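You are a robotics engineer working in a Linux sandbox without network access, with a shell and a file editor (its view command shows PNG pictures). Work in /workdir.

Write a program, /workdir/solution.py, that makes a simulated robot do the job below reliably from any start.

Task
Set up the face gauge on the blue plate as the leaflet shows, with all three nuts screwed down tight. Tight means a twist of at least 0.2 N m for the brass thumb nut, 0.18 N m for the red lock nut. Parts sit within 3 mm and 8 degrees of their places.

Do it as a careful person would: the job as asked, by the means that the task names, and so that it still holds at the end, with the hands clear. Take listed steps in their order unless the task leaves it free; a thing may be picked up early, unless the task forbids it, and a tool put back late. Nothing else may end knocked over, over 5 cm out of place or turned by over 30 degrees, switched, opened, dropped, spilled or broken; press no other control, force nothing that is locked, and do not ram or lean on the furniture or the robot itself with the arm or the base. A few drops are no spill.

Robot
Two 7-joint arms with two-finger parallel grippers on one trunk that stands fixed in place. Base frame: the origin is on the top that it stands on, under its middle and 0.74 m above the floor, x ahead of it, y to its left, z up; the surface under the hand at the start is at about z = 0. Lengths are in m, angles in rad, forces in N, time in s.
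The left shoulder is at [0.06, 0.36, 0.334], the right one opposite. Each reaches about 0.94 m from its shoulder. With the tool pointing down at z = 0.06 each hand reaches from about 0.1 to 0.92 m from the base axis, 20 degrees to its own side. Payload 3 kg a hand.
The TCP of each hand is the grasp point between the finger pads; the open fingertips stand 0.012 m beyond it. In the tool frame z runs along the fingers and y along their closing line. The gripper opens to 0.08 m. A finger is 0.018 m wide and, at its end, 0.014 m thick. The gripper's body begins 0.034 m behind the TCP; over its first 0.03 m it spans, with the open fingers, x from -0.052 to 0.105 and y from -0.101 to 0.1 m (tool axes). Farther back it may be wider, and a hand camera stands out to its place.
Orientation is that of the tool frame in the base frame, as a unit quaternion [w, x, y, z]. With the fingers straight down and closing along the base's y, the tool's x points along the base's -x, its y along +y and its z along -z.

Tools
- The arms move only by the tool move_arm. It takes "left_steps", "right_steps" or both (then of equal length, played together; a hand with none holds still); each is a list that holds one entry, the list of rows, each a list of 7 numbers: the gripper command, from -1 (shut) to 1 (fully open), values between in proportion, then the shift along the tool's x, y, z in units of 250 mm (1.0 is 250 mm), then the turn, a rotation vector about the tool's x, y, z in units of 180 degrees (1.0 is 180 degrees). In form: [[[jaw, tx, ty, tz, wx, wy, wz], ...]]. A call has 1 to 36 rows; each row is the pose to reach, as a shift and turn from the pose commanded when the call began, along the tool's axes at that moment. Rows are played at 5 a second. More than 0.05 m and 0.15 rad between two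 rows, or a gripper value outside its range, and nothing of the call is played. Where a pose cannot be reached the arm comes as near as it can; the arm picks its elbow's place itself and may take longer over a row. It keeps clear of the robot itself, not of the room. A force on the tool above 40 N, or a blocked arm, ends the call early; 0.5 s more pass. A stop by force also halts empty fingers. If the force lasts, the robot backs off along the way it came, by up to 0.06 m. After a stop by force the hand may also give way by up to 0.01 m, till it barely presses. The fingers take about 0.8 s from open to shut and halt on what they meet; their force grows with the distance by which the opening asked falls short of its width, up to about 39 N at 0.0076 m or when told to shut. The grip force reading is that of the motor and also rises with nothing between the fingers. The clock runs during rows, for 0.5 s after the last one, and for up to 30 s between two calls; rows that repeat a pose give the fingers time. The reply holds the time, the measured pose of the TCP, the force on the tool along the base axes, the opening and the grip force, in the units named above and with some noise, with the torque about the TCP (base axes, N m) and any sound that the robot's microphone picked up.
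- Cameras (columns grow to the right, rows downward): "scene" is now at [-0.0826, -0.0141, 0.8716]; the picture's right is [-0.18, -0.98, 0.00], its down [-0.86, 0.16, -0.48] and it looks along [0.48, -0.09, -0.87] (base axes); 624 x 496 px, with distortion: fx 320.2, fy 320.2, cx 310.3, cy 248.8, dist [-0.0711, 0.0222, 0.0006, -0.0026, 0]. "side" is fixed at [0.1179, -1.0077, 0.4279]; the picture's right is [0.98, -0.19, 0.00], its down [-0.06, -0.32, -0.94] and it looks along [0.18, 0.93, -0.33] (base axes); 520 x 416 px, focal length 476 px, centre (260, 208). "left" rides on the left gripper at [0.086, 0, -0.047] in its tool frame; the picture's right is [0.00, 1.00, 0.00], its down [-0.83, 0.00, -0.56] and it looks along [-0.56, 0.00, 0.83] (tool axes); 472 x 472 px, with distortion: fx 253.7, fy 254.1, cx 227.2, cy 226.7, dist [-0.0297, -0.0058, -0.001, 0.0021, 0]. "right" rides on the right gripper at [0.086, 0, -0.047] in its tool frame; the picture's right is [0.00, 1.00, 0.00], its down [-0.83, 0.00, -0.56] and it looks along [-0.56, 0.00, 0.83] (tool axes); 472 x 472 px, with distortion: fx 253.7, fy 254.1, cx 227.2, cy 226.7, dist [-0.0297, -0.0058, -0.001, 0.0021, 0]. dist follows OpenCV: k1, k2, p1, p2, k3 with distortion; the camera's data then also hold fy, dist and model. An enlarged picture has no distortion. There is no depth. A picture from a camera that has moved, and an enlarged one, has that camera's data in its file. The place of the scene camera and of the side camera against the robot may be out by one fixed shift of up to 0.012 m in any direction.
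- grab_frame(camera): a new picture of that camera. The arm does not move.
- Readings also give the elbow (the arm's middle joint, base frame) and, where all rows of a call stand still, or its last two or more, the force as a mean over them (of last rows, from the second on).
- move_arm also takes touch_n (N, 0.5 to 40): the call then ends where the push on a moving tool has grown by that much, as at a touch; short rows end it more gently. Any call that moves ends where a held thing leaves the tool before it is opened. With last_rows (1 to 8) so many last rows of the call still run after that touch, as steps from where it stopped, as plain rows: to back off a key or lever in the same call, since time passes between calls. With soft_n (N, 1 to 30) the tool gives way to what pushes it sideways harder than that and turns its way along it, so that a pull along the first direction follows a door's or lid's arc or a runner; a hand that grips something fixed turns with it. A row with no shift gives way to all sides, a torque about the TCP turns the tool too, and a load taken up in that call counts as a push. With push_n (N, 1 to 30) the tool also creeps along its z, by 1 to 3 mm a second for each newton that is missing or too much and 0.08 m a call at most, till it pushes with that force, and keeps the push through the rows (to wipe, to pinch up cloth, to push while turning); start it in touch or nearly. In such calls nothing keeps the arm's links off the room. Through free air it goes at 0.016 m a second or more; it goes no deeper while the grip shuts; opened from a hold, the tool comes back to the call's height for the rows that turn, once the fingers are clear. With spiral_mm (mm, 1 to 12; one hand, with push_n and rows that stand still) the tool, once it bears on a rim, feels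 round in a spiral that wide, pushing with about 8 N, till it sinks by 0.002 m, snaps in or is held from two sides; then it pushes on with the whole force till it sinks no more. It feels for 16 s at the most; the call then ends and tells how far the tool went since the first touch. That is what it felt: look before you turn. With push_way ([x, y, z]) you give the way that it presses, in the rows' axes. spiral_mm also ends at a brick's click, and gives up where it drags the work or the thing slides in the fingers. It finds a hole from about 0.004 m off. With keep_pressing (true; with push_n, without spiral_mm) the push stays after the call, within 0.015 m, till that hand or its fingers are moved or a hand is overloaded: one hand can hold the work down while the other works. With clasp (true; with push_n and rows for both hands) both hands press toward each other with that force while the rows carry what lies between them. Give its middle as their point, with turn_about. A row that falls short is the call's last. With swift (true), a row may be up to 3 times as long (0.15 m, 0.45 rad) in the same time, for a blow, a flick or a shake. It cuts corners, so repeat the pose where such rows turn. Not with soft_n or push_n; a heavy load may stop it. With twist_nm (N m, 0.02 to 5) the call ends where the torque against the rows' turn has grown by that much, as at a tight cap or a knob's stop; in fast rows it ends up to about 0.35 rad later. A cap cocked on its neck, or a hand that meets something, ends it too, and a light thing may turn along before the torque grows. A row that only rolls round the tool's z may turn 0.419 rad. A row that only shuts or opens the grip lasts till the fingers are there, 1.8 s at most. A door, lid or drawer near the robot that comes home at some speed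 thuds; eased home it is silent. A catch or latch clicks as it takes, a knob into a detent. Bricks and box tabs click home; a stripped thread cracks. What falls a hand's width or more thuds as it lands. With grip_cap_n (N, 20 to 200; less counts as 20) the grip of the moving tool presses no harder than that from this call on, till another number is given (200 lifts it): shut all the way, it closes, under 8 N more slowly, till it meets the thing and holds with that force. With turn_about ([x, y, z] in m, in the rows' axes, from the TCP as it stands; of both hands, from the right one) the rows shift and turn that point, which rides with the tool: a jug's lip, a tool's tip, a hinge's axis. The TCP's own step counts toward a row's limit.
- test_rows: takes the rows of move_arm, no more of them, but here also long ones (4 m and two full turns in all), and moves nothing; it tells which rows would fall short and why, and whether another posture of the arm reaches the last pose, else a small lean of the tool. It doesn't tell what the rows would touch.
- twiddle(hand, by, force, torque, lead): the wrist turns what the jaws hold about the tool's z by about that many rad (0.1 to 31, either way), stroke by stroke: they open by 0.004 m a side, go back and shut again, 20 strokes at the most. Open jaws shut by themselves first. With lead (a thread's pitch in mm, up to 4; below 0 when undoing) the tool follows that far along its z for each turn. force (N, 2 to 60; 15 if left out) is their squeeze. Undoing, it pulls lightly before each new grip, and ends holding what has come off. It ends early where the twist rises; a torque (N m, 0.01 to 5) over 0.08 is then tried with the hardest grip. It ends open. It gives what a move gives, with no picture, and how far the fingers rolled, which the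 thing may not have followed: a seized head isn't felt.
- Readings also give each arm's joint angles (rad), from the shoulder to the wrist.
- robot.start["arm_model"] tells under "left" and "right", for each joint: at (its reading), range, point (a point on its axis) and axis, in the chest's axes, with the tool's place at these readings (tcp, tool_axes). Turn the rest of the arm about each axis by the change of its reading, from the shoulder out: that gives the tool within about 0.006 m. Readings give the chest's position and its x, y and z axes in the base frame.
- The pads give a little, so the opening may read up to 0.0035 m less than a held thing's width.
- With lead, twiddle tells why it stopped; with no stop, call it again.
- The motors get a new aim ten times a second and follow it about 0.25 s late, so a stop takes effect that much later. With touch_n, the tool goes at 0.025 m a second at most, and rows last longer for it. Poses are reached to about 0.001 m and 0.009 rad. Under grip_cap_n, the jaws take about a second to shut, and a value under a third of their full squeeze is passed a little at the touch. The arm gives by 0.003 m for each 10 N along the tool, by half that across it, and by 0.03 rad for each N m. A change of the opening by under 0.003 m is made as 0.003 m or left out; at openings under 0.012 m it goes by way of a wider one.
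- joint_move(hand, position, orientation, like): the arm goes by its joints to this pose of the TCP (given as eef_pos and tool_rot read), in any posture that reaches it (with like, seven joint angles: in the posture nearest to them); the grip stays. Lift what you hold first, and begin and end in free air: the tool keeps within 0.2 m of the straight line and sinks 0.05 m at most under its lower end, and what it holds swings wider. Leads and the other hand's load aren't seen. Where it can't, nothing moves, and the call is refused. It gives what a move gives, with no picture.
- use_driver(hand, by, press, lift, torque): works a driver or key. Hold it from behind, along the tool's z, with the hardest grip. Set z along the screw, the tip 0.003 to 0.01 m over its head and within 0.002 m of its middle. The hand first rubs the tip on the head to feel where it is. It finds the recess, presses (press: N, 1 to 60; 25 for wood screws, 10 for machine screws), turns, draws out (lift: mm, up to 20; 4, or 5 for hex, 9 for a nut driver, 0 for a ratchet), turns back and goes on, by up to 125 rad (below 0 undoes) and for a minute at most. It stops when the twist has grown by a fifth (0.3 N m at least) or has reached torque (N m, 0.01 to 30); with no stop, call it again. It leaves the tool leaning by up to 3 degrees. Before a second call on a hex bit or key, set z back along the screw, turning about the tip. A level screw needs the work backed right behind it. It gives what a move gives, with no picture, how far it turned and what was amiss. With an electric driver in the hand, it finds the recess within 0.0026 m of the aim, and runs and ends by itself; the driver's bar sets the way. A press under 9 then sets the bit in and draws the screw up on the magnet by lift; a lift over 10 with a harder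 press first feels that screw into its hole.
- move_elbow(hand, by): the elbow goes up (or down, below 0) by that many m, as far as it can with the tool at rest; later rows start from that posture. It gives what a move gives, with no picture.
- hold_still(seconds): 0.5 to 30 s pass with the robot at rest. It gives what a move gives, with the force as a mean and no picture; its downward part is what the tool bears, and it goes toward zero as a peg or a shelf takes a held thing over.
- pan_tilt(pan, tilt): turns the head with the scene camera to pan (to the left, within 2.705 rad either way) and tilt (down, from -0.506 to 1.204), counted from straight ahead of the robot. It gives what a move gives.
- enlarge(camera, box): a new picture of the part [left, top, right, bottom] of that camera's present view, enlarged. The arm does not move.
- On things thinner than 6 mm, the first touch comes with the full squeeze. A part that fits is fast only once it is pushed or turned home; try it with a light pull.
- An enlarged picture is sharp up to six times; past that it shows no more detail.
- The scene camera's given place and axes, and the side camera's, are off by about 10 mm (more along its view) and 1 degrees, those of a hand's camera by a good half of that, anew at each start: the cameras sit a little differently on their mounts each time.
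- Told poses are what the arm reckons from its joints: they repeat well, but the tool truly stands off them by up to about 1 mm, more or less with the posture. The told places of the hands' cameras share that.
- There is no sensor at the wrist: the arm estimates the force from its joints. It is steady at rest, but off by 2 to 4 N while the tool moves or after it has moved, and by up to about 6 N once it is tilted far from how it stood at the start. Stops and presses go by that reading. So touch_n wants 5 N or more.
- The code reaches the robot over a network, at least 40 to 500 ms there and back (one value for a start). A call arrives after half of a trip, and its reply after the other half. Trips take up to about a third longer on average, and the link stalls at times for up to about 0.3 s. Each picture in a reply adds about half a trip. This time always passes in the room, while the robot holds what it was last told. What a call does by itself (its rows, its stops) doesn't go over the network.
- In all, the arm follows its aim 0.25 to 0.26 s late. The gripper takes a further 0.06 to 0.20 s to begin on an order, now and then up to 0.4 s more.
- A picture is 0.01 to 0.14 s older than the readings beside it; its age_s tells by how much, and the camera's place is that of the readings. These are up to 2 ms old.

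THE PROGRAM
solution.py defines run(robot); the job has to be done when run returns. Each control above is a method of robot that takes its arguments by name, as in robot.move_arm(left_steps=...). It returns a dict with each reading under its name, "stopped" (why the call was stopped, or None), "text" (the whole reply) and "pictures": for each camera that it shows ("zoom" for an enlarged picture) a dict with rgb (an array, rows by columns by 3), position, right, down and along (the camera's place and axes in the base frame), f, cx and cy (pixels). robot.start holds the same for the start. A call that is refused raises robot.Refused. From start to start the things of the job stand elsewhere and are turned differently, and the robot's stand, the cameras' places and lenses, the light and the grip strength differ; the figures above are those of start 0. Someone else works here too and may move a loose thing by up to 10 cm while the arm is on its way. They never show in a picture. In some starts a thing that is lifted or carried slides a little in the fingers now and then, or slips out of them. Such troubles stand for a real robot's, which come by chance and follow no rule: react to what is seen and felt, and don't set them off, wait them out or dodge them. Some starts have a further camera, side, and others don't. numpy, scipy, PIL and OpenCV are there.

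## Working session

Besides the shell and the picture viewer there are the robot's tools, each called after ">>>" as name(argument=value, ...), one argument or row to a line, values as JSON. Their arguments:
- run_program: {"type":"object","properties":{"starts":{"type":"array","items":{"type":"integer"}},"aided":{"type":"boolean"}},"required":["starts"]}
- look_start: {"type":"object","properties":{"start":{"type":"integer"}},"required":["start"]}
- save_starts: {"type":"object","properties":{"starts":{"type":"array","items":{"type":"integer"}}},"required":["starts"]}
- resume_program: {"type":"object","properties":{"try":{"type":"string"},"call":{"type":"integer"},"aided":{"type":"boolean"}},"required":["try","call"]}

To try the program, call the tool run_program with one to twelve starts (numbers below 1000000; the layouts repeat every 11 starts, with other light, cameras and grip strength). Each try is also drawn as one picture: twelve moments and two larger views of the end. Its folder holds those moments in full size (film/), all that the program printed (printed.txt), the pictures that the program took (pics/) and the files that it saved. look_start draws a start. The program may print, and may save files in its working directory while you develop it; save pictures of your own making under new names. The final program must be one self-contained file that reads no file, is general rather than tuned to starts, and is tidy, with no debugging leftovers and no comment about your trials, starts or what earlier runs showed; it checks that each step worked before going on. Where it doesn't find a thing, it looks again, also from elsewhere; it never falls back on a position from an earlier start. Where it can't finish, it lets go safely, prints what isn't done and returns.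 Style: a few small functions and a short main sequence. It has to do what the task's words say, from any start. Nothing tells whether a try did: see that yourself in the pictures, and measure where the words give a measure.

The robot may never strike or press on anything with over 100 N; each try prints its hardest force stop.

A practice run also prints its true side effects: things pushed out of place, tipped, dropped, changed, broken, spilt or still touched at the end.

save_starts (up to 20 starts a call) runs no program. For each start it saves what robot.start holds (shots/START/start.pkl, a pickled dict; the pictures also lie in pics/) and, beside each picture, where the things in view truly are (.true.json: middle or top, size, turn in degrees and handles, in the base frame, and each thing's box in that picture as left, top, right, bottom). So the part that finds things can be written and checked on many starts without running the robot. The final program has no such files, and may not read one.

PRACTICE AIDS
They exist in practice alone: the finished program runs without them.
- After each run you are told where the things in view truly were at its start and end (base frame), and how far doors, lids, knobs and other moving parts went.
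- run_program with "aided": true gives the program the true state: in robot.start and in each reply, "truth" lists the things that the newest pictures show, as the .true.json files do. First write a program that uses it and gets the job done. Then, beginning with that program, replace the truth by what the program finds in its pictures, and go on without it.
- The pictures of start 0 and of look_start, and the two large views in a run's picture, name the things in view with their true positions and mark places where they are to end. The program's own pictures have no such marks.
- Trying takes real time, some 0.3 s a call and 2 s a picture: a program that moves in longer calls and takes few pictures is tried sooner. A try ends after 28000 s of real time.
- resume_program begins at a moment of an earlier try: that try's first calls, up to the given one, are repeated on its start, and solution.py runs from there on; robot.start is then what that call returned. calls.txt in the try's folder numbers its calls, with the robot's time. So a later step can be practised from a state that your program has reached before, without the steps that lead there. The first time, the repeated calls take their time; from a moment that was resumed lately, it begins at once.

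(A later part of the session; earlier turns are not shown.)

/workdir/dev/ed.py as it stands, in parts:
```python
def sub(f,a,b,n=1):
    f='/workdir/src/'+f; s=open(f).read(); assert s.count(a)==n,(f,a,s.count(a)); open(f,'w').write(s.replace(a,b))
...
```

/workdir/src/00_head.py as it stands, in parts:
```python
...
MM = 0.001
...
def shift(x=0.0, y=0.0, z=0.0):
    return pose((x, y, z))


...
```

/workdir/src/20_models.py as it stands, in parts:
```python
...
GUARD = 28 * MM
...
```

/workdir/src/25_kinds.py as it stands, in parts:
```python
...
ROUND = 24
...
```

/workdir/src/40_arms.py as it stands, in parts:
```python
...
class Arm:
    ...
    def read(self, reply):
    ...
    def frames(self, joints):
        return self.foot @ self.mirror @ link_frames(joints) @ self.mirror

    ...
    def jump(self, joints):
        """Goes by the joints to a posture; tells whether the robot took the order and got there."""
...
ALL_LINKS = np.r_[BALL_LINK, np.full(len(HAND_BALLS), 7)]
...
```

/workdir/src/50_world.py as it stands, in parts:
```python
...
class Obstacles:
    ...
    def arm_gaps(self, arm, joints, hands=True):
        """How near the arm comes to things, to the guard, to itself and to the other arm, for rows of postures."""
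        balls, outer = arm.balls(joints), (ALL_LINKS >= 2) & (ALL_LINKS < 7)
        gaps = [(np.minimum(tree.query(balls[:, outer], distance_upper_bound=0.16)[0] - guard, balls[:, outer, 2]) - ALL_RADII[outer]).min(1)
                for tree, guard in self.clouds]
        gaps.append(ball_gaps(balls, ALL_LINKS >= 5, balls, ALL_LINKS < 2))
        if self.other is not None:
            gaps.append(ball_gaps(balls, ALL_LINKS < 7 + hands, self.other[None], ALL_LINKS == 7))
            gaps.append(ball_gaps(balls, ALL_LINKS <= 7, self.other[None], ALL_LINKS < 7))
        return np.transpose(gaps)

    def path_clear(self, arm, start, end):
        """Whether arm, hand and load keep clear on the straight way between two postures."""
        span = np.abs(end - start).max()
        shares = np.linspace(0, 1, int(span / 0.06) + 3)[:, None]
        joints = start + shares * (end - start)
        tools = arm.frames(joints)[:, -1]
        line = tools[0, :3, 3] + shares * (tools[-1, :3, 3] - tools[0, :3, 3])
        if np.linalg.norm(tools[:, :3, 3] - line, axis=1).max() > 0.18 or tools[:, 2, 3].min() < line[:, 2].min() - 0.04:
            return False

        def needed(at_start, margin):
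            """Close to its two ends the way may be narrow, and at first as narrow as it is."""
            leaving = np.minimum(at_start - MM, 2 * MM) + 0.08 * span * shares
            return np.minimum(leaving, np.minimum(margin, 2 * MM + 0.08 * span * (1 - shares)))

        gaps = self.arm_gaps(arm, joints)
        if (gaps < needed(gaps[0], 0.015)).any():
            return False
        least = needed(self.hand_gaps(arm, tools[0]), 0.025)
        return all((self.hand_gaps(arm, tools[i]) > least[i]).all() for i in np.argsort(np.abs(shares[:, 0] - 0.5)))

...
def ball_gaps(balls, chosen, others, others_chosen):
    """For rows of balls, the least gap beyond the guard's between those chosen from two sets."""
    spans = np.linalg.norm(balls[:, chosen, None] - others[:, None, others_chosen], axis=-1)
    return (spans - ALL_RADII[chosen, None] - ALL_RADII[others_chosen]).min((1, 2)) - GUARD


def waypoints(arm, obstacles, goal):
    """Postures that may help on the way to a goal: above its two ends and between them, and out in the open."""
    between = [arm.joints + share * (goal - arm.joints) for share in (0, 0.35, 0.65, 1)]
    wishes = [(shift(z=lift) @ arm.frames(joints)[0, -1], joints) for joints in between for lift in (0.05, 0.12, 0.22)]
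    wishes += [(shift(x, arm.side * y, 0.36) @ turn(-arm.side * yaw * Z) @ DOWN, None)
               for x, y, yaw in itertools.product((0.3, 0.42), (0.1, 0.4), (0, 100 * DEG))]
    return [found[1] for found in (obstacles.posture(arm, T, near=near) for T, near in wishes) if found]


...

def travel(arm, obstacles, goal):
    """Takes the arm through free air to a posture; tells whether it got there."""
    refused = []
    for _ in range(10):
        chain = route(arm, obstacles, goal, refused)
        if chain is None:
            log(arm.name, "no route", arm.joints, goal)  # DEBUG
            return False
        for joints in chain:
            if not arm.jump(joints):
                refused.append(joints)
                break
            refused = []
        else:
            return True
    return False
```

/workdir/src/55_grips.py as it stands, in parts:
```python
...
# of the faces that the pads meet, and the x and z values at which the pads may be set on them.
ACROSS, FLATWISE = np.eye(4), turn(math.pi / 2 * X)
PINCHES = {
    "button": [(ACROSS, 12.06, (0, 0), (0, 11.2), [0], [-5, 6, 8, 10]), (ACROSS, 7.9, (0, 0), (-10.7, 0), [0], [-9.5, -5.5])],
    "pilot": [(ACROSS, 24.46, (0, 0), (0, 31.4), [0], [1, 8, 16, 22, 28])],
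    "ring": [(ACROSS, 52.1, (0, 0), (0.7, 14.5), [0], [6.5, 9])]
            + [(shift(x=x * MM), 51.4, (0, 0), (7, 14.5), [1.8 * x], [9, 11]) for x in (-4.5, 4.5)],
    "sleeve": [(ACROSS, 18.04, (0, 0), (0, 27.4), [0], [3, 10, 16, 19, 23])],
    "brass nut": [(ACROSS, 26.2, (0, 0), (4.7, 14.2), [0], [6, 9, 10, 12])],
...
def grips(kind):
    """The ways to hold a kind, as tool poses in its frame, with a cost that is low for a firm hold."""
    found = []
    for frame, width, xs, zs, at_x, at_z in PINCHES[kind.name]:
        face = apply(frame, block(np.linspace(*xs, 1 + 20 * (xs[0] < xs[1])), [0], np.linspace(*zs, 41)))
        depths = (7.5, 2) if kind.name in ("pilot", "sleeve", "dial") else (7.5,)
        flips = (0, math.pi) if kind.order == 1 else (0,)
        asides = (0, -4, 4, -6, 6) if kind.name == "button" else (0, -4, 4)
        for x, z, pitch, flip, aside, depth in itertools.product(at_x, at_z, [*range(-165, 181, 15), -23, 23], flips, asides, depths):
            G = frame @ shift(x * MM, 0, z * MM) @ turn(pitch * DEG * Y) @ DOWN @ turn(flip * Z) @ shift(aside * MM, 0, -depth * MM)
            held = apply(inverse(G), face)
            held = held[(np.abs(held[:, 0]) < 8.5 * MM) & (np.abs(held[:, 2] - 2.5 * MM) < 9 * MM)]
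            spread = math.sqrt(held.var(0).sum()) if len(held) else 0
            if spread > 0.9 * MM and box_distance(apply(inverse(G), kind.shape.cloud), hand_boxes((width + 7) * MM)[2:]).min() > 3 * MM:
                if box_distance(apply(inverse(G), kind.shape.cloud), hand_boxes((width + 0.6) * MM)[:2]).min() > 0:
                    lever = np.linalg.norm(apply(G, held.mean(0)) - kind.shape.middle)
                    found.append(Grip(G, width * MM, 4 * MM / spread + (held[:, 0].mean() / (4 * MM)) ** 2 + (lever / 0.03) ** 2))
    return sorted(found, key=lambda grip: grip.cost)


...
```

```bash
cd /workdir && export OMP_NUM_THREADS=1; python - <<'EOF'
exec(open('/workdir/dev/ed.py').read())
sub('50_world.py','''        gaps.append(ball_gaps(balls, ALL_LINKS >= 5, balls, ALL_LINKS < 2))
''','''        gaps.append(np.minimum(ball_gaps(balls, ALL_LINKS >= 5, balls, ALL_LINKS < 2),
                               ball_gaps(balls, ALL_LINKS == 4, balls, ALL_LINKS < 2) + GUARD / 2))
''')
sub('50_world.py','''        line = tools[0, :3, 3] + shares * (tools[-1, :3, 3] - tools[0, :3, 3])
        if np.linalg.norm(tools[:, :3, 3] - line, axis=1).max() > 0.18 or tools[:, 2, 3].min() < line[:, 2].min() - 0.04:
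''','''        if bow(tools) > 0.18 or tools[:, 2, 3].min() < tools[[0, -1], 2, 3].min() - 0.04:
''')
sub('50_world.py','''def waypoints(arm''','''def bow(tools):
    """How far a run of tool poses strays from the straight line between its ends."""
    return np.linalg.norm(tools[:, :3, 3] - np.linspace(tools[0, :3, 3], tools[-1, :3, 3], len(tools)), axis=1).max()


def waypoints(arm''')
sub('50_world.py','''def travel(arm''','''def stages(arm, goal):
    """The postures by which to go to a goal; a load is carried in stages so short that each is nearly straight."""
    count = math.ceil(math.sqrt(bow(arm.frames(np.linspace(arm.joints, goal, 13))[:, -1]) / 0.028)) if arm.load else 1
    return np.linspace(arm.joints, goal, max(count, 1) + 1)[1:]


def travel(arm''')
sub('50_world.py','''            if not arm.jump(joints):
''','''            if not all(arm.jump(stage) for stage in stages(arm, joints)):
''')
sub('55_grips.py','''(ACROSS, 7.9, (0, 0), (-10.7, 0), [0], [-9.5, -5.5])],
    "pilot": [(ACROSS, 24.46, (0, 0), (0, 31.4), [0], [1, 8, 16, 22, 28])],''','''(ACROSS, 7.9, (0, 0), (-10.7, 0), [0], [-9.5, -5.5]),
               (ENDWISE, 24, (-1.8, 1.8), (-1.8, 1.8), [0], [0])],
    "pilot": [(ACROSS, 24.46, (0, 0), (0, 31.4), [0], [1, 8, 16, 22, 28]),
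              (shift(z=9.25 * MM) @ ENDWISE, 49.3, (-2, 2), (-2, 2), [0], [0])],''')
sub('55_grips.py','''[0], [3, 10, 16, 19, 23])],''','''[0], [3, 10, 16, 19, 23]),
               (shift(z=13.65 * MM) @ ENDWISE, 27.3, (-2, 2), (-2, 2), [0], [0])],''')
sub('55_grips.py','FLATWISE','ENDWISE',2)
sub('55_grips.py','''        for x, z, pitch, flip, aside, depth in itertools.product(at_x, at_z, [*range(-165, 181, 15), -23, 23], flips, asides, depths):''','''        pitches = [0] if kind.order == ROUND and abs(frame[2, 1]) > 0.9 else [*range(-165, 181, 15), -23, 23]
        for x, z, pitch, flip, aside, depth in itertools.product(at_x, at_z, pitches, flips, asides, depths):''')
EOF
cat dev/ed.py; sed -n 1,30p src/55_grips.py; cat dev/mock.py
```

```text
def sub(f,a,b,n=1):
    f='/workdir/src/'+f; s=open(f).read(); assert s.count(a)==n,(f,a,s.count(a)); open(f,'w').write(s.replace(a,b))
def between(f,a,b,new):
    """replace from the start of a up to (not including) b; b=None: to the end"""
    f='/workdir/src/'+f; s=open(f).read(); assert s.count(a)==1,(f,a,s.count(a)); i=s.index(a); j=len(s) if b is None else s.index(b,i+1); open(f,'w').write(s[:i]+new+s[j:])


# ---------------------------------------------------------------- grips

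Grip = collections.namedtuple("Grip", "tool width cost")
# Where a kind may be pinched, in mm: a frame whose y is the closing line, the width there, the x and z ranges
# of the faces that the pads meet, and the x and z values at which the pads may be set on them.
ACROSS, ENDWISE = np.eye(4), turn(math.pi / 2 * X)
PINCHES = {
    "button": [(ACROSS, 12.06, (0, 0), (0, 11.2), [0], [-5, 6, 8, 10]), (ACROSS, 7.9, (0, 0), (-10.7, 0), [0], [-9.5, -5.5]),
               (ENDWISE, 24, (-1.8, 1.8), (-1.8, 1.8), [0], [0])],
    "pilot": [(ACROSS, 24.46, (0, 0), (0, 31.4), [0], [1, 8, 16, 22, 28]),
              (shift(z=9.25 * MM) @ ENDWISE, 49.3, (-2, 2), (-2, 2), [0], [0])],
    "ring": [(ACROSS, 52.1, (0, 0), (0.7, 14.5), [0], [6.5, 9])]
            + [(shift(x=x * MM), 51.4, (0, 0), (7, 14.5), [1.8 * x], [9, 11]) for x in (-4.5, 4.5)],
    "sleeve": [(ACROSS, 18.04, (0, 0), (0, 27.4), [0], [3, 10, 16, 19, 23]),
               (shift(z=13.65 * MM) @ ENDWISE, 27.3, (-2, 2), (-2, 2), [0], [0])],
    "brass nut": [(ACROSS, 26.2, (0, 0), (4.7, 14.2), [0], [6, 9, 10, 12])],
    "red nut": [(ACROSS, 25.2, (0, 0), (4.7, 14.2), [0], [6, 9, 10, 12])],
    "clamp": [(ACROSS, 21.7, (-28.8, 14.3), (0, 11), [-20, -8, 4, 12], [5, 6, 9]),
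              (shift(z=5.5 * MM) @ ENDWISE, 11, (-28.8, 14.3), (-10.8, 10.8), [-22, 6], [0]),
              (shift(x=1.05 * MM) @ turn(math.pi / 2 * Z), 59.7, (-5.9, 5.9), (0, 4.3), [0], [6])],
    "column": [(ACROSS, 19.6, (-9.8, 9.8), (0, 58.2), [0], [10, 29, 48, 52])],
    "dial": [(pose(DIAL_HEAD) @ turn(math.pi / 2 * Z), 15.75, (-14, 14), (-14, 14), [-6, 0, 6], [0, 6]),
             (ACROSS, 23.4, (-67, 13.9), (0, 13.9), [-35, -22, -10], [4, 7])]}


@functools.cache
def grips(kind):
    """The ways to hold a kind, as tool poses in its frame, with a cost that is low for a firm hold."""
# python dev/mock.py [-v] [-t TROUBLE] [-s SEED] LAYOUT...   kinematic stand-in for the robot with true-state vision
exec(open('/workdir/dev/tools.py').read()); load_src()
import argparse, traceback
ap=argparse.ArgumentParser(); ap.add_argument('-v',action='store_true'); ap.add_argument('-t',type=float,default=0); ap.add_argument('-s',type=int,default=0); ap.add_argument('-f',type=int,default=0); ap.add_argument('n',type=int,nargs='+'); A=ap.parse_args()
OFFLINE=A.v
class Body:
    def __init__(s,kind,T): s.kind,s.shape,s.pose,s.held,s.seated=kind,kind.shape,T,{},False
    def middle(s): return apply(s.pose,s.shape.middle)
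class Mock:
    class Refused(Exception): pass
    def __init__(s,n,seed):
        s.rng=np.random.default_rng(seed*100+n); s.start=pickle.load(open(f'shots/{n}/start.pkl','rb')); L=pickle.load(open(f'dev/lay_{n}.pkl','rb'))
        s.plate,s.leaflet=L['plate'],L['leaflet']; s.bodies=[Body(KINDS[k],T) for k,T,*_ in L['things']]
        if n==5:
            s.bodies=[b for b in s.bodies if b.kind.name!='pilot']+[Body(KINDS['pilot'],shift(0.089,0.002,0.0154))]
        s.arms={a:Arm(s,a) for a in ('left','right')}; s.t=0; s.calls=collections.Counter(); s.notes=[]; s.turns=0
        s.fixed=[(MAST,np.eye(4)),(PLATE,s.plate),(LEAFLET,s.leaflet)]+[(FOOT,a.foot) for a in s.arms.values()]
        for a in s.arms.values(): a.tool=a.frames(a.joints)[0,-1]
    def note(s,*a):
        s.notes.append(' '.join(map(str,a))); log('MOCK',*a)
    def reply(s,stopped=None):
        r={'stopped':stopped,'text':'every row','t':s.t}
        for n,a in s.arms.items():
            *xyz,w=Rotation.from_matrix(a.tool[:3,:3]).as_quat()
            r.update({f'{n}_eef_pos':a.tool[:3,3].copy(),f'{n}_tool_rot':[w,*xyz],f'{n}_joint angles':a.joints.copy(),f'{n}_width':a.width,f'{n}_contact_force':[0,0,0],f'{n}_grasp_force':0})
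        return r
    def solids(s,*without): return s.fixed+[(b.shape,b.pose) for b in s.bodies if not b.held and b not in without]
    def other(s,a): return next(o for o in s.arms.values() if o is not a)
    def guard(s,a,J):
        o=s.other(a); ob=Obstacles(s.fixed,o.balls(o.joints)[0]); g=ob.arm_gaps(a,J,hands=False)[:,1:4].min(1)
        ob.clouds=[ob.clouds[1]]*2
        return np.minimum(g,[ob.box_gaps(shift(z=0)@T,hand_boxes(a.width)).min() if T[2,3]>0.03 or 1 else 1 for T in a.frames(J)[:,-1]])
    def put(s,a,j,T,ob):
        a.joints,a.tool=j,T
        g=min(ob.box_gaps(T,hand_boxes(a.width+0.002),hand=False).min(),ob.arm_gaps(a,j)[0,0])
        if g<-0.0012: s.note('HAND HIT',a.name,T[:3,3].round(3),round(g*1000,1))
        for b in s.bodies:
            if a in b.held:
                b.pose=T@b.held[a]; c=clearance(b.shape,b.pose,s.solids())
                if c<-0.002 and not s.near_seat(b): s.note('LOAD HIT',b.kind.name,b.middle().round(3),round(c*1000,1))
    def near_seat(s,b): return any(np.linalg.norm((seat.pose(s.plate,s.plate@shift(0.077))[:2,3]-b.pose[:2,3]))<0.002 for st in leaflet_steps() for seat in st if seat.kind is b.kind) or b.kind.name in('button','pilot','column') and b.pose[2,3]<0.045
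    def scatter(s,b,at,spread):
        for i in range(300):
            up=b.kind.rests[s.rng.integers(len(b.kind.rests))]; p=at[:2]+s.rng.normal(size=2)*spread*(1+i/30)
            lv=PLATE_TOP if PLATE.distance(apply(inverse(s.plate),[[*p,0.02]]))[0]<-0.008 else 0
            T=b.kind.lying(up,s.rng.uniform(0,6.3),lv); T=shift(*(p-apply(T,b.shape.middle)[:2]))@T
            if on_bench(T[:3,3]) and clearance(b.shape,shift(z=0.001)@T,s.solids(b))>0.0005: b.pose=T; return
    def trouble(s,a):
        for b in s.bodies:
            if list(b.held)==[a] and b.pose[2,3]>0.08 and s.rng.random()<0.04*A.t:
                b.held={}; a.width=0; s.scatter(b,b.middle(),0.03); s.note('slip',b.kind.name,b.middle().round(3),b.pose[2,:3].round(1))
        if not any(b.held for b in s.bodies) and s.rng.random()<0.01*A.t:
            free=[b for b in s.bodies if not b.seated and b.kind.name in PINCHES and b.pose[2,3]<0.0215 and np.linalg.norm(b.middle()-a.tool[:3,3])>0.07]
            if free:
                b=min(free,key=lambda b:np.linalg.norm(b.middle()-a.tool[:3,3])); s.scatter(b,b.middle(),0.04); s.note('moved',b.kind.name,b.middle().round(3))
    def joint_move(s,hand,position,orientation,like):
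        s.calls['joint']+=1; a=s.arms[hand]; J=np.linspace(a.joints,like,int(np.abs(like-a.joints).max()/0.05)+2); g=s.guard(a,J)
        if g.min()<min(g[0],0)-0.003: s.note('refused',hand,round(g.min(),3)); raise s.Refused('no way')
        ob=Obstacles(s.solids())
        for j in J[1:]: s.put(a,j,a.frames(j)[0,-1],ob)
        s.trouble(a); return s.reply()
    def walk(s,a,rows):
        j,T0=a.joints,a.tool
        for row in rows:
            T=T0@nudge(np.eye(4),np.r_[np.array(row[1:4])*0.25,np.array(row[4:])*math.pi]); j=a.follow(j,T)
            if j is None: return
            yield j,T
    def test_rows(s,**k):
        (n,rows),=k.items(); return {'text':'every row' if len(list(s.walk(s.arms[n[:-6]],rows[0])))==len(rows[0]) else 'no'}
    def move_arm(s,touch_n=None,push_n=None,spiral_mm=None,push_way=None,**k):
        s.calls['move']+=1; (n,rows),=k.items(); a,rows=s.arms[n[:-6]],rows[0]; want=(rows[0][0]+1)*0.04
        assert len(rows)<=36,len(rows)
        R=np.array([[0]*7]+rows); assert np.linalg.norm(np.diff(R[:,1:4],axis=0),axis=1).max()*0.25<=0.05 and np.linalg.norm(np.diff(R[:,4:],axis=0),axis=1).max()*math.pi<=0.15
        if want>0.001:
            a.width=want
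            for b in s.bodies:
                if a in b.held:
                    del b.held[a]
                    if not b.held and not s.near_seat(b):
                        h=apply(b.pose,b.shape.corners)[:,2].min(); up=max(b.kind.rests,key=lambda u:max(b.pose[2,:3]@S[:3,:3]@u for S in symmetries(b.kind)))
                        s.note('laid',b.kind.name,b.middle().round(3),round(h*1000,1)); b.pose=shift(z=-h)@b.pose
                        if max(b.pose[2,:3]@S[:3,:3]@up for S in symmetries(b.kind))<0.97: s.scatter(b,b.middle(),0.005)
        elif not any(a in b.held for b in s.bodies):
            w=a.width; a.width=0
            for b in s.bodies:
                p=apply(inverse(a.tool)@b.pose,b.shape.cloud); p=p[(np.abs(p[:,0])<0.009)&(np.abs(p[:,2]-0.0025)<0.0095)&(np.abs(p[:,1])<w/2+0.001)]
                if len(p)>2: a.width=np.ptp(p[:,1])-0.0012; b.held[a]=inverse(a.tool)@b.pose; break
        steps=list(s.walk(a,rows)); ob=Obstacles(s.solids(*[b for b in s.bodies if b.kind.name.endswith('nut') and s.near_seat(b)])); moved=steps and gap(a.tool,steps[-1][1])[0]>1e-4
        for j,T in steps if moved else (): s.put(a,j,T,ob)
        if len(steps)<len(rows): s.note('short',a.name,a.tool[:3,3].round(3))
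        if moved and a.tool[2,3]>0.09: s.trouble(a)
        return s.reply()
    def twiddle(s,hand,**k):
        a=s.arms[hand]; a.width=0.039
        for b in s.bodies: b.held.pop(a,None)
        return {**s.reply('torque asked for'),'fingers rolled':15}
    def hold_still(s,**k): return s.reply()
    def pan_tilt(s,**k): return s.reply()
class Blind:
    number=0; camera='scene'; pose=np.eye(4); told=np.eye(4)
    def __init__(s,at=None): s.at=at; s.balls=[]
    def reduced(s,f): return s
    def scale(s,p): return 1
def look(arm,points,border=0): arm.read(arm.robot.hold_still()); return Blind(np.reshape(points,(-1,3)).mean(0))
Arm.look=look
fit=lambda views,shape,T,*a,**k:T; support=lambda *a,**k:1.0
find_plate=lambda view:M.plate; find_leaflet=lambda view:M.leaflet; sight_plate=lambda v,p:(1,M.plate); solve_mounts=lambda s,p:(M.plate,{'left':np.eye(4),'right':np.eye(4)})
def bench_picture(bench):
    for arm in bench.arms: bench.park(arm)
    M.calls['head']+=1; return Blind()
def calibrate(bench,plate,real=calibrate):
    def named(arm,points,border=0): v=look(arm,points); v.camera=arm.name; return v
    Arm.look=named; real(bench,plate); Arm.look=look
def body_of(thing,within):
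    return min((b for b in M.bodies if b.kind is thing.kind and not b.held and not b.seated and np.linalg.norm(b.middle()-thing.middle())<within),key=lambda b:np.linalg.norm(b.middle()-thing.middle()),default=None)
def survey(bench,view,passes):
    sees=lambda p:view.at is None or np.linalg.norm((p-view.at)[:2])<0.12
    for t in bench.loose():
        if sees(t.middle()) and not body_of(t,0.005): bench.things.remove(t)
    for b in M.bodies:
        if sees(b.middle()) and not b.held and not b.seated and bench.missing(b.kind) and not any(body_of(t,0.005) is b for t in bench.loose()):
            bench.things.append(Thing(b.kind,shift(*M.rng.normal(size=2)*0.0007)@b.pose))
def inspect(bench,arm,thing):
    b=body_of(thing,0.015)
    if not b: raise Lost(thing,thing.middle(),f'the {thing.kind.name} is not where it was seen')
    thing.pose,thing.examined=thing.kind.nearest(b.pose,thing.pose),True
def measure_load(bench,arm):
    arm.read(M.hold_still()); b=next(b for b in M.bodies if M.arms[arm.name] in b.held); arm.load.in_hand=b.kind.nearest(b.held[M.arms[arm.name]],arm.load.in_hand)
sight_seat=lambda bench,arm,seat:seat_pose(bench,seat)
def height_in_seat(bench,arm,thing,seat):
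    P=seat_pose(bench,seat); b=next((b for b in M.bodies if b.kind is thing.kind and not b.held and gap(b.kind.nearest(b.pose,P),P)[0]<0.003),None)
    if b: b.seated=True; thing.pose=b.pose=P; return 0.0
for n in A.n:
    M=Mock(n,A.s); t0=time.process_time(); bench=Bench(M); seats=[seat for step in leaflet_steps() for seat in step]; events=[]; times=[]
    out=print
    def print(*a): events.append(a[0]) if len(a)==1 else None; A.v and out(*a)
    real_over=hand_over
    def hand_over(*a): events.append('hand-over '+a[1].load.kind.name); real_over(*a)
    try:
        get_bearings(bench); times.append(round(time.process_time()-t0))
        for i,seat in enumerate(seats):
            if i<A.f:
                t=bench.loose(seat.kind)[0]; b=body_of(t,0.01); t.pose=b.pose=seat_pose(bench,seat); t.seated=b.seated=True; seat.thing=t; continue
            t1=time.process_time(); install(bench,seat); times.append(round(time.process_time()-t1))
        result='OK'
    except Exception: result='FAILED '+traceback.format_exc()[-700:]
    clear_away(bench); print=out; hand_over=real_over
    squash=lambda L:[f'{k}*{len(g)}' if len(g)>1 else g[0] for k,g in ((k,list(g)) for k,g in itertools.groupby(L,key=lambda x:x[:14]))]
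    hits=[g[0]+f' *{len(g)}' for g in (list(g) for k,g in itertools.groupby(M.notes,key=lambda x:x[:14]))]
    print(f'L{n} s{A.s}',result,round(time.process_time()-t0),'s',times,dict(M.calls),'\n   ',squash(events),'\n   ',hits[:25],flush=True)
```

```bash
cd /workdir && ls && ls src dev runs | head -150 && wc -l src/*
```

```text
__pycache__
build.py
dev
pics
runs
shots
solution.py
src
start0
view
dev:
all11.sh
bak
base0.py
cal8.pkl
collect.py
collect2.py
ed.py
exp1.py
exp10.py
exp11.py
exp2.py
exp3.py
exp4.py
exp5.py
exp6.py
exp7.py
exp8.py
exp9.py
harness.py
kin0.py
lay_0.pkl
lay_1.pkl
lay_10.pkl
lay_2.pkl
lay_3.pkl
lay_4.pkl
lay_5.pkl
lay_6.pkl
lay_7.pkl
lay_8.pkl
lay_9.pkl
layouts.pkl
mklayouts.py
mkstate.py
mock.py
plate_fit.pkl
show.py
src_bak_018
state.py
t1.py
t10.py
t11.py
t12.py
t13.py
t14.py
t15.py
t16.py
t17.py
t18.py
t19.py
t2.py
t20.py
t21.py
t22.py
t23.py
t24.py
t25.py
t26.py
t27.py
t28.py
t29.py
t3.py
t30.py
t31.py
t32.py
t4.py
t40.py
t41.py
t42.py
t43.py
t44.py
t45.py
t46.py
t5.py
t50.py
t51.py
t52.py
t53.py
t54.py
t55.py
t56.py
t57.py
t58.py
t59.py
t6.py
t60.py
t61.py
t62.py
t63.py
t64.py
t65.py
t66.py
t7.py
t8.py
t9.py
tools.py
truth.py
truth_data.py

runs:
002_start0
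003_start0
004_start0
006_start0
007_start1
008_start1
009_start110
009_start111
009_start112
009_start113
009_start114
009_start115
009_start116
009_start117
009_start118
009_start119
009_start120
010_start10
011_start10
012_start10
013_start10
014_start10
015_start10
016_start10
017_start10
018_start198
018_start199
018_start201
018_start202
018_start203
018_start204
019_start223
019_start225
019_start228
019_start230
020_start228
021_start227
022_start227
023_start223
023_start225
023_start226
023_start227
024_start225
025_start225

src:
00_head.py
05_debug.py
10_shapes.py
   102 src/00_head.py
    16 src/05_debug.py
   101 src/10_shapes.py
    66 src/20_models.py
    43 src/25_kinds.py
   178 src/30_vision.py
   222 src/35_finding.py
   242 src/40_arms.py
   167 src/50_world.py
   254 src/55_grips.py
   214 src/60_bench.py
    84 src/65_seats.py
    92 src/70_handling.py
   241 src/75_taking.py
   130 src/80_job.py
    27 src/90_main.py
  2179 total
```

```bash
cd /workdir && mkdir -p dev/bak && cp -r src dev/bak/src_$(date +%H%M) && cat build.py && cat src/00_head.py src/05_debug.py src/10_shapes.py src/20_models.py src/25_kinds.py
```

```text
import glob,sys
final='final' in sys.argv
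extra=[a for a in sys.argv[1:] if a.endswith('.py')]
code=''.join(open(f).read() for f in sorted(glob.glob('/workdir/src/*.py'))+extra)
if final:
    code=''.join(l for l in code.splitlines(True) if '# DEBUG' not in l)
    import re; code=re.sub(r'\n{4,}','\n\n\n',code)
compile(code,'solution.py','exec'); open('/workdir/solution.py','w').write(code); print(len(code.splitlines()),'lines')
"""Builds the face gauge on the blue plate, part by part in the order of the leaflet.

Every thing has a small solid model. The models are matched to the edges in the pictures, which gives
the poses of the things and the true mounts of the cameras. Grips and arm postures are chosen against
a point cloud of what was seen, and each step is checked by eye and by touch before the next begins.
"""
import collections
import copy
import functools
import itertools
import math

import cv2
import numpy as np
from numpy.lib.stride_tricks import sliding_window_view
from scipy.optimize import least_squares
from scipy.sparse.csgraph import dijkstra
from scipy.spatial import ConvexHull, cKDTree
from scipy.spatial.transform import Rotation

MM = 0.001
DEG = math.pi / 180
X, Y, Z = np.eye(3)
RANDOM = np.random.default_rng(0)


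class Trouble(Exception):
    """A step that did not work out."""


class Lost(Trouble):
    """A thing that is no longer where it was thought to be."""

    def __init__(self, thing, near, message):
        super().__init__(message)
        self.thing, self.near = thing, np.array(near)


# ---------------------------------------------------------------- poses

def pose(position=(0, 0, 0), rotation=None):
    T = np.eye(4)
    T[:3, 3] = position
    if rotation is not None:
        T[:3, :3] = rotation
    return T


def shift(x=0.0, y=0.0, z=0.0):
    return pose((x, y, z))


def turn(vector):
    return pose(rotation=cv2.Rodrigues(np.asarray(vector, float))[0])


def rotvec(T):
    return Rotation.from_matrix(T[:3, :3]).as_rotvec()


def inverse(T):
    return pose(-T[:3, :3].T @ T[:3, 3], T[:3, :3].T)


def apply(T, points):
    return np.asarray(points) @ T[:3, :3].T + T[:3, 3]


def unit(v):
    return v / np.maximum(np.linalg.norm(v, axis=-1, keepdims=True), 1e-12)


def nudge(T, step):
    """T shifted by step[:3] and turned about its own origin by step[3:], both in the outer axes."""
    return pose(T[:3, 3] + step[:3], turn(step[3:])[:3, :3] @ T[:3, :3])


def change(A, B):
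    """The step for which nudge(A, step) is B."""
    return np.r_[B[:3, 3] - A[:3, 3], rotvec(B @ inverse(A))]


def gap(A, B):
    """Distance and angle between two poses."""
    step = change(A, B)
    return np.linalg.norm(step[:3]), np.linalg.norm(step[3:])


def angle(a, b):
    return math.acos(np.clip(unit(a) @ unit(b), -1, 1))


def swing(a, b):
    """The least turn that takes direction a to direction b."""
    axis = np.cross(a, b)
    if np.linalg.norm(axis) < 1e-9:
        axis = np.cross(a, X if abs(a[0]) < 0.9 else Y)
    return turn(unit(axis) * angle(a, b))


def heading(T):
    return math.atan2(T[1, 0], T[0, 0])


import pickle, time, os  # DEBUG
T0, RECORD, LAST = time.time(), [], {}  # DEBUG
def log(*a):  # DEBUG
    if "OFFLINE" in globals(): return print(*[np.round(x, 4).tolist() if isinstance(x, (np.ndarray, float, np.floating)) else x for x in a]) if OFFLINE else None  # DEBUG
    with open("log.txt", "a") as f: print(f"[{time.time() - T0:4.0f}|{time.process_time():3.0f}]", *[np.round(x, 4).tolist() if isinstance(x, (np.ndarray, float, np.floating)) else x for x in a], file=f)  # DEBUG
def record(view):  # DEBUG
    RECORD.append(1); view.number = len(RECORD)  # DEBUG
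    if "OFFLINE" not in globals(): pickle.dump(dict(camera=view.camera, png=cv2.imencode(".png", view.rgb)[1], f=view.f, centre=view.centre, told=view.told, pose=view.pose, tool=getattr(view, "tool", None), width=LAST.get(view.camera + "_width"), joints=LAST.get(view.camera + "_joint angles"), truth=LAST.get("truth"), belief=[(t.kind.name, t.pose, t.seated, t.in_hand) for t in LAST["bench"].things] if "bench" in LAST else None), open(f"view_{view.number:03d}.pkl", "wb"))  # DEBUG
def describe(grip):  # DEBUG
    return f"tcp {(grip.tool[:3, 3] / MM).round(1).tolist()} z {grip.tool[:3, 2].round(2).tolist()} x {grip.tool[:3, 0].round(1).tolist()} w {grip.width / MM:.0f} c {grip.cost:.1f}"  # DEBUG
def yaws(arm):  # DEBUG
    return [(x["name"][:3], x["yaw"]) for x in arm.robot.grab_frame(camera=arm.name).get("truth", []) if "nut" in x["name"] or "clamp" in x["name"] or "colu" in x["name"]] if "OFFLINE" not in globals() else None  # DEBUG
def brief(reply):  # DEBUG
    return [l for l in reply["text"].split("\n") if not l.startswith(("left_", "right_", "chest", "head", "t: ", "left joints", "right joints"))]  # DEBUG


# ---------------------------------------------------------------- solid models

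def block(x, y, z):
    """Corners of a box, from its three ranges in mm."""
    return np.array(list(itertools.product(x, y, z))) * MM


def circle(radius, z, at=(0, 0), sides=32):
    a = np.arange(sides) * 2 * math.pi / sides
    return np.c_[at[0] + radius * np.cos(a), at[1] + radius * np.sin(a), np.full(sides, z)] * MM


def square(half, z, at=(0, 0)):
    return np.array([(at[0] + i * half, at[1] + j * half, z) for i, j in ((1, 1), (-1, 1), (-1, -1), (1, -1))]) * MM


def lathe(*profile, at=(0, 0), sides=32):
    """Corners of a round solid, from (radius, z) pairs in mm."""
    return np.vstack([circle(radius, z, at, sides) for radius, z in profile])


def along(a, b, step):
    count = max(1, round(np.linalg.norm(b - a) / step))
    return a + np.outer((np.arange(count) + 0.5) / count, b - a)


class Shape:
    """A union of convex solids, with the rims of holes drawn on it as (corners, outward normal)."""

    def __init__(self, solids, rims=(), step=1.5 * MM, spacing=3 * MM):
        self.solids, self.corners = solids, np.vstack(solids)
        self.middle = (self.corners.min(0) + self.corners.max(0)) / 2
        self.boxes = np.array([(corners.min(0), corners.max(0)) for corners in solids])
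        self.radius = np.linalg.norm(self.corners - self.middle, axis=1).max()
        self.planes, edges, skin = [], [], []
        for corners in solids:
            hull = ConvexHull(corners)
            self.planes.append(np.unique(hull.equations.round(6), axis=0))
            edges += self._hull_edges(hull)
            skin += [self._face_points(corners[face], spacing / 2) for face in hull.simplices]
        for loop, normal in rims:
            edges += [(a, b, normal, normal, True) for a, b in zip(loop, np.roll(loop, 1, 0))]
        rows = [np.r_[p, unit(b - a), n1, n2, sharp] for a, b, n1, n2, sharp in edges for p in along(a, b, step)]
        self.points, self.tangents, self.side1, self.side2, sharp = np.split(np.array(rows), [3, 6, 9, 12], axis=1)
        self.sharp = sharp[:, 0] > 0
        self.cloud = np.vstack([thin_out(self.corners, spacing / 3), thin_out(np.vstack([self.points[self.sharp]] + skin), spacing)])

    @staticmethod
    def _hull_edges(hull):
        edges = []
        for i, j in np.ndindex(hull.neighbors.shape):
            other = hull.neighbors[i, j]
            n1, n2 = hull.equations[i, :3], hull.equations[other, :3]
            if other > i and n1 @ n2 < 0.9999:
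                a, b = hull.points[np.delete(hull.simplices[i], j)]
                edges.append((a, b, n1, n2, n1 @ n2 < 0.92))
        return edges

    @staticmethod
    def _face_points(triangle, spacing):
        count = int(np.linalg.norm(triangle - np.roll(triangle, 1, 0), axis=1).max() / spacing) + 1
        i, j = np.triu_indices(count + 1)
        return np.c_[i, j - i, count - j] / count @ triangle

    def distance(self, points):
        """About how far the points are from the shape; below zero inside it."""
        return np.min([(points @ planes[:, :3].T + planes[:, 3]).max(1) for planes in self.planes], 0)

    def blocks(self, points, eye):
        """Which of the points this shape hides from the eye (all in the shape's frame)."""
        hidden = np.zeros(len(points), bool)
        rays = unit(eye - points)
        for planes in self.planes:
            rate = rays @ planes[:, :3].T + 1e-12
            reach = -(points @ planes[:, :3].T + planes[:, 3] + 0.15 * MM) / rate
            enter = np.where(rate < 0, reach, 0).max(1, initial=0)
            hidden |= enter < np.where(rate > 0, reach, np.inf).min(1)
        return hidden

    def outline(self, eye):
        """Indices of the edge points that show from the eye."""
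        rays = eye - self.points
        faces1, faces2 = (rays * self.side1).sum(1) > 0, (rays * self.side2).sum(1) > 0
        index = np.flatnonzero((faces1 != faces2) | (faces1 & self.sharp))
        return index[~self.blocks(self.points[index], eye)]


def thin_out(points, spacing):
    """The highest of the points in each cell of a grid."""
    points = points[np.argsort(-points[:, 2], kind="stable")]
    cells = np.floor(points / spacing + 0.5).astype(np.int64) + 2 ** 19
    return points[np.unique(cells @ [2 ** 40, 2 ** 20, 1], return_index=True)[1]]


def clearance(shape, T, others):
    """About how near a shape at T comes to any of the (shape, pose) pairs; below zero if they overlap."""
    gaps = [other.distance(apply(inverse(place) @ T, shape.cloud)).min() for other, place in others
            if np.linalg.norm(apply(T, shape.middle) - apply(place, other.middle)) < shape.radius + other.radius + 0.03]
    return min(gaps, default=0.03)


# The plate's frame is on its top face at the centre hole, x toward the square socket.
BUTTON_HOLES = [(19.5 * math.cos(a), 19.5 * math.sin(a)) for a in (0, 120 * DEG, -120 * DEG)]
STUDS, PINS, SOCKET = [(0, 50), (0, -50)], [(0, 70), (0, -70)], (77, 0)
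PLATE_TOP = 22 * MM
PLATE = Shape([block((-44.85, 99.75), (-94.7, 94.7), (-21.8, 0))]
              + [lathe((4, 0), (4, 49.9), (2.7, 51.4), at=at, sides=16) for at in STUDS]
              + [lathe((2.95, 0), (2.95, 38.8), (1.9, 40), at=at, sides=16) for at in PINS]
              + [lathe((4.9, 0), (4.9, 4), at=at, sides=8) for at in itertools.product((-35.9, 90.8), (-85.7, 85.7))],
              [(circle(6.06, 0), Z), (square(6.12, 0, SOCKET), Z)] + [(circle(4.07, 0, at), Z) for at in BUTTON_HOLES],
              spacing=4 * MM)
LABEL = Shape([block((-45.3, -44.9), (-35.5, 35.5), (-19.5, -5))], step=3 * MM)

# The parts stand in their frames as they do on the plate; z = 0 is the face that they rest on there.
BUTTON = Shape([lathe((2.7, -12), (3.95, -10.75), (3.95, 0)), lathe((6.03, 0), (6.03, 11.2), (5.2, 12))], step=MM, spacing=2 * MM)
PILOT = Shape([lathe((3.9, -15.4), (5.9, -13.4), (5.9, 0)), lathe((12.23, 0), (12.23, 31.4), (9.8, 33.9))])
RING = Shape([lathe((25.3, 0), (26.05, 0.75), (26.05, 14.5), (25.3, 15.25), sides=48)],
             [(circle(13.5, 15.25), Z), (circle(13.5, 0), -Z)])
SLEEVE = Shape([lathe((8.5, 0), (9.03, 0.53), (9.03, 26.77), (8.5, 27.3))], [(circle(5.37, 27.3), Z), (circle(5.37, 0), -Z)], step=MM)
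CLAMP = Shape([np.vstack([block((-28.8, 14.3), (-10.85, 10.85), (0, 11)), block((30.9,), (-5.95, 5.95), (0, 4.35))])],
              [(circle(radius, z, at), side) for radius, at in ((4.44, (0, 0)), (3.41, (-20, 0)))
               for z, side in ((11, Z), (0, -Z))])
BRASS_NUT, RED_NUT = (Shape([lathe((collar, 0), (collar, 3.9)), lathe((knurl - 0.88, 3.9), (knurl, 4.78), (knurl, 14.12), (knurl - 0.88, 15))],
                            [(circle(bore, 15), Z), (circle(bore, 0), -Z)])
                      for collar, knurl, bore in ((9.13, 13.12, 4.3), (8.75, 12.62, 3.32)))
COLUMN = Shape([np.vstack([square(4.5, -17), square(5.95, -15.5), square(5.95, 0)]), block((-9.8, 9.8), (-9.8, 9.8), (0, 58.2)),
                np.vstack([square(5.95, 58.2), square(5.95, 69.9), square(4.4, 71.5)]),
                lathe((2.85, 71.5), (2.85, 83.4), (1.9, 84.4), sides=16)])
COLUMN_TIP = Shape(COLUMN.solids[-1:], step=0.5 * MM)
DIAL_HEAD = np.array([-57.4, 0, 40.85]) * MM
DIAL = Shape([block((-67, 13.9), (-11.7, 11.7), (0, 13.9)), lathe((20.7, -7.85), (20.7, 7.9))[:, [2, 0, 1]] + DIAL_HEAD,
              lathe((3.95, -14.1), (3.95, 20.2), at=(-57.4, 0), sides=16), lathe((1.85, -30.2), (1.85, -14.1), at=(-57.4, 0), sides=16)],
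             [(square(6.75, 0), -Z), (square(6.75, 13.9), Z), (circle(18.6, -7.85)[:, [2, 0, 1]] + DIAL_HEAD, -X)])

# Things that only stand about; z = 0 is the table.
RACK = Shape([block((-49.8, 49.8), (-84.8, 84.8), (0, 22))],
             [(circle(4.07, 22, (-24.9, y)), Z) for y in (-20, 20, 59.7)] + [(circle(6.06, 22, (25, 44.9)), Z)], step=3 * MM)
STAND = Shape([block((-49.7, 49.7), (-34.6, 34.6), (0, 7.8)), block((-24.8, 36.8), (-7, 7), (7.8, 42.4)),
               block((21, 30), (-4.5, 4.5), (42.4, 50))], step=3 * MM)
LEAFLET = Shape([np.vstack([block((0, 193), (-210, 210), (0,)), block((0,), (-210, 210), (3,)), block((134, 140), (-210, 210), (265,))])],
                step=5 * MM, spacing=6 * MM)

# The robot's mast and the foot of an arm, in the base frame and in the arm's own.
MAST = Shape([lathe((50, 0), (50, 49)), lathe((48, 49), (35, 88)), block((-115, 74), (-26.5, 26.5), (87, 107)),
              np.vstack([circle(16, 107), circle(18, 720, (-120, 0))])], step=0.005, spacing=0.005)
FOOT = Shape([np.vstack([circle(75, 0), circle(62, 140), block((-155, -20), (-100, 100), (0, 15)),
                         block((-125, -60), (-60, 60), (15, 125))])], step=0.02, spacing=0.01)
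# The robot will not come closer than this to its own feet, or with one arm to the other.
# A thin wall keeps the arms from reaching round behind the mast.
GUARD = 28 * MM
GUARDED = {MAST: Shape([block((-450, -120), (-1, 1), (250, 650))], step=0.01, spacing=0.008),
           FOOT: Shape([lathe((74, 0), (74, 200))], step=0.02, spacing=0.008)}


def hand_boxes(opening):
    """The boxes (low and high corner, tool frame) that make up a hand; the first two are the pads."""
    half = opening / MM / 2
    fingers = [((-9, half, -7), (9, half + 14.5, 12)), ((-10, half + 7, -20), (10, half + 24, -7)),
               ((-10.5, half + 10, -34), (10.5, half + 27, -20))]
    pairs = [box for low, high in fingers
             for box in ((low, high), ((low[0], -high[1], low[2]), (high[0], -low[1], high[2])))]
    body = [((-21, -101, -55), (21, 101, -34)), ((-30, -103, -105), (30, 103, -55)),
            ((-48, -48, -150), (48, 48, -100)), ((-32, -100, -140), (32, 100, -100)),
            ((-52, -30, -80), (-25, 30, -40)), ((74, -13, -75), (106, 13, -38)), ((25, -6, -100), (80, 6, -58))]
    return np.array(pairs + body) * MM


class Kind:
    """A kind of thing: its model, its paint, how many turns about z leave it the same, and which of its
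    directions may point up: when it rests firmly, and when it is propped or poised."""

    def __init__(self, name, shape, paint, order, rests, others=()):
        self.name, self.shape, self.paint, self.order = name, shape, paint, order
        self.rests, self.ups = (list(unit(np.array(ups, float))) for ups in (rests, [*rests, *others]))

    def lying(self, up, yaw, level=0.0):
        """Its pose over the origin when it rests on that level with that side up."""
        return shift(z=level - (self.shape.corners @ up).min()) @ turn(yaw * Z) @ swing(up, Z)

    def nearest(self, T, like):
        """Of the poses that are the same as T for this kind, the one that is turned most like the other."""
        R = (inverse(T) @ like)[:2, :2]
        spin, step = math.atan2(R[1, 0] - R[0, 1], R[0, 0] + R[1, 1]), 2 * math.pi / self.order
        return T @ turn((spin if self.order == ROUND else round(spin / step) * step) * Z)

    def yaws(self, up):
        if self.order == ROUND and abs(up[2]) > 0.99:
            return [0.0]
        return np.linspace(0, 2 * math.pi, max(16, round(self.shape.radius * 900)), endpoint=False)


ROUND = 24
KINDS = {kind.name: kind for kind in (
    Kind("rack", RACK, "grey", 1, [Z]),
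    Kind("stand", STAND, "grey", 1, [Z]),
    Kind("dial", DIAL, "black", 1, [(0, 4.43, 1), (0, -4.43, 1), (-0.42, 0, 1)], [(-0.12, 0, 1), X, (-0.66, 0, -1)]),
    Kind("column", COLUMN, "silver", 4, [X], [Z]),
    Kind("ring", RING, "mirror", ROUND, [Z], [X]),
    Kind("clamp", CLAMP, "black", 1, [Z, -Z, Y, -Y]),
    Kind("pilot", PILOT, "black", ROUND, [Z, X, -Z], [(1.2, 0, 1)]),
    Kind("red nut", RED_NUT, "red", ROUND, [Z, -Z], [X]),
    Kind("brass nut", BRASS_NUT, "brass", ROUND, [Z, -Z], [X]),
    Kind("sleeve", SLEEVE, "silver", ROUND, [Z, X]),
    Kind("button", BUTTON, "silver", ROUND, [Z, X, -Z]))}
LOOKALIKES = [[KINDS[name] for name in names] for names in (
    ["rack"], ["stand"], ["dial"], ["column"], ["ring"], ["clamp", "pilot"], ["red nut"], ["brass nut"], ["sleeve", "button"])]
COUNTS = {"clamp": 2, "brass nut": 2, "sleeve": 2, "button": 3}
IN_RACK = shift(24.9 * MM, -14.7 * MM, 22 * MM)
```

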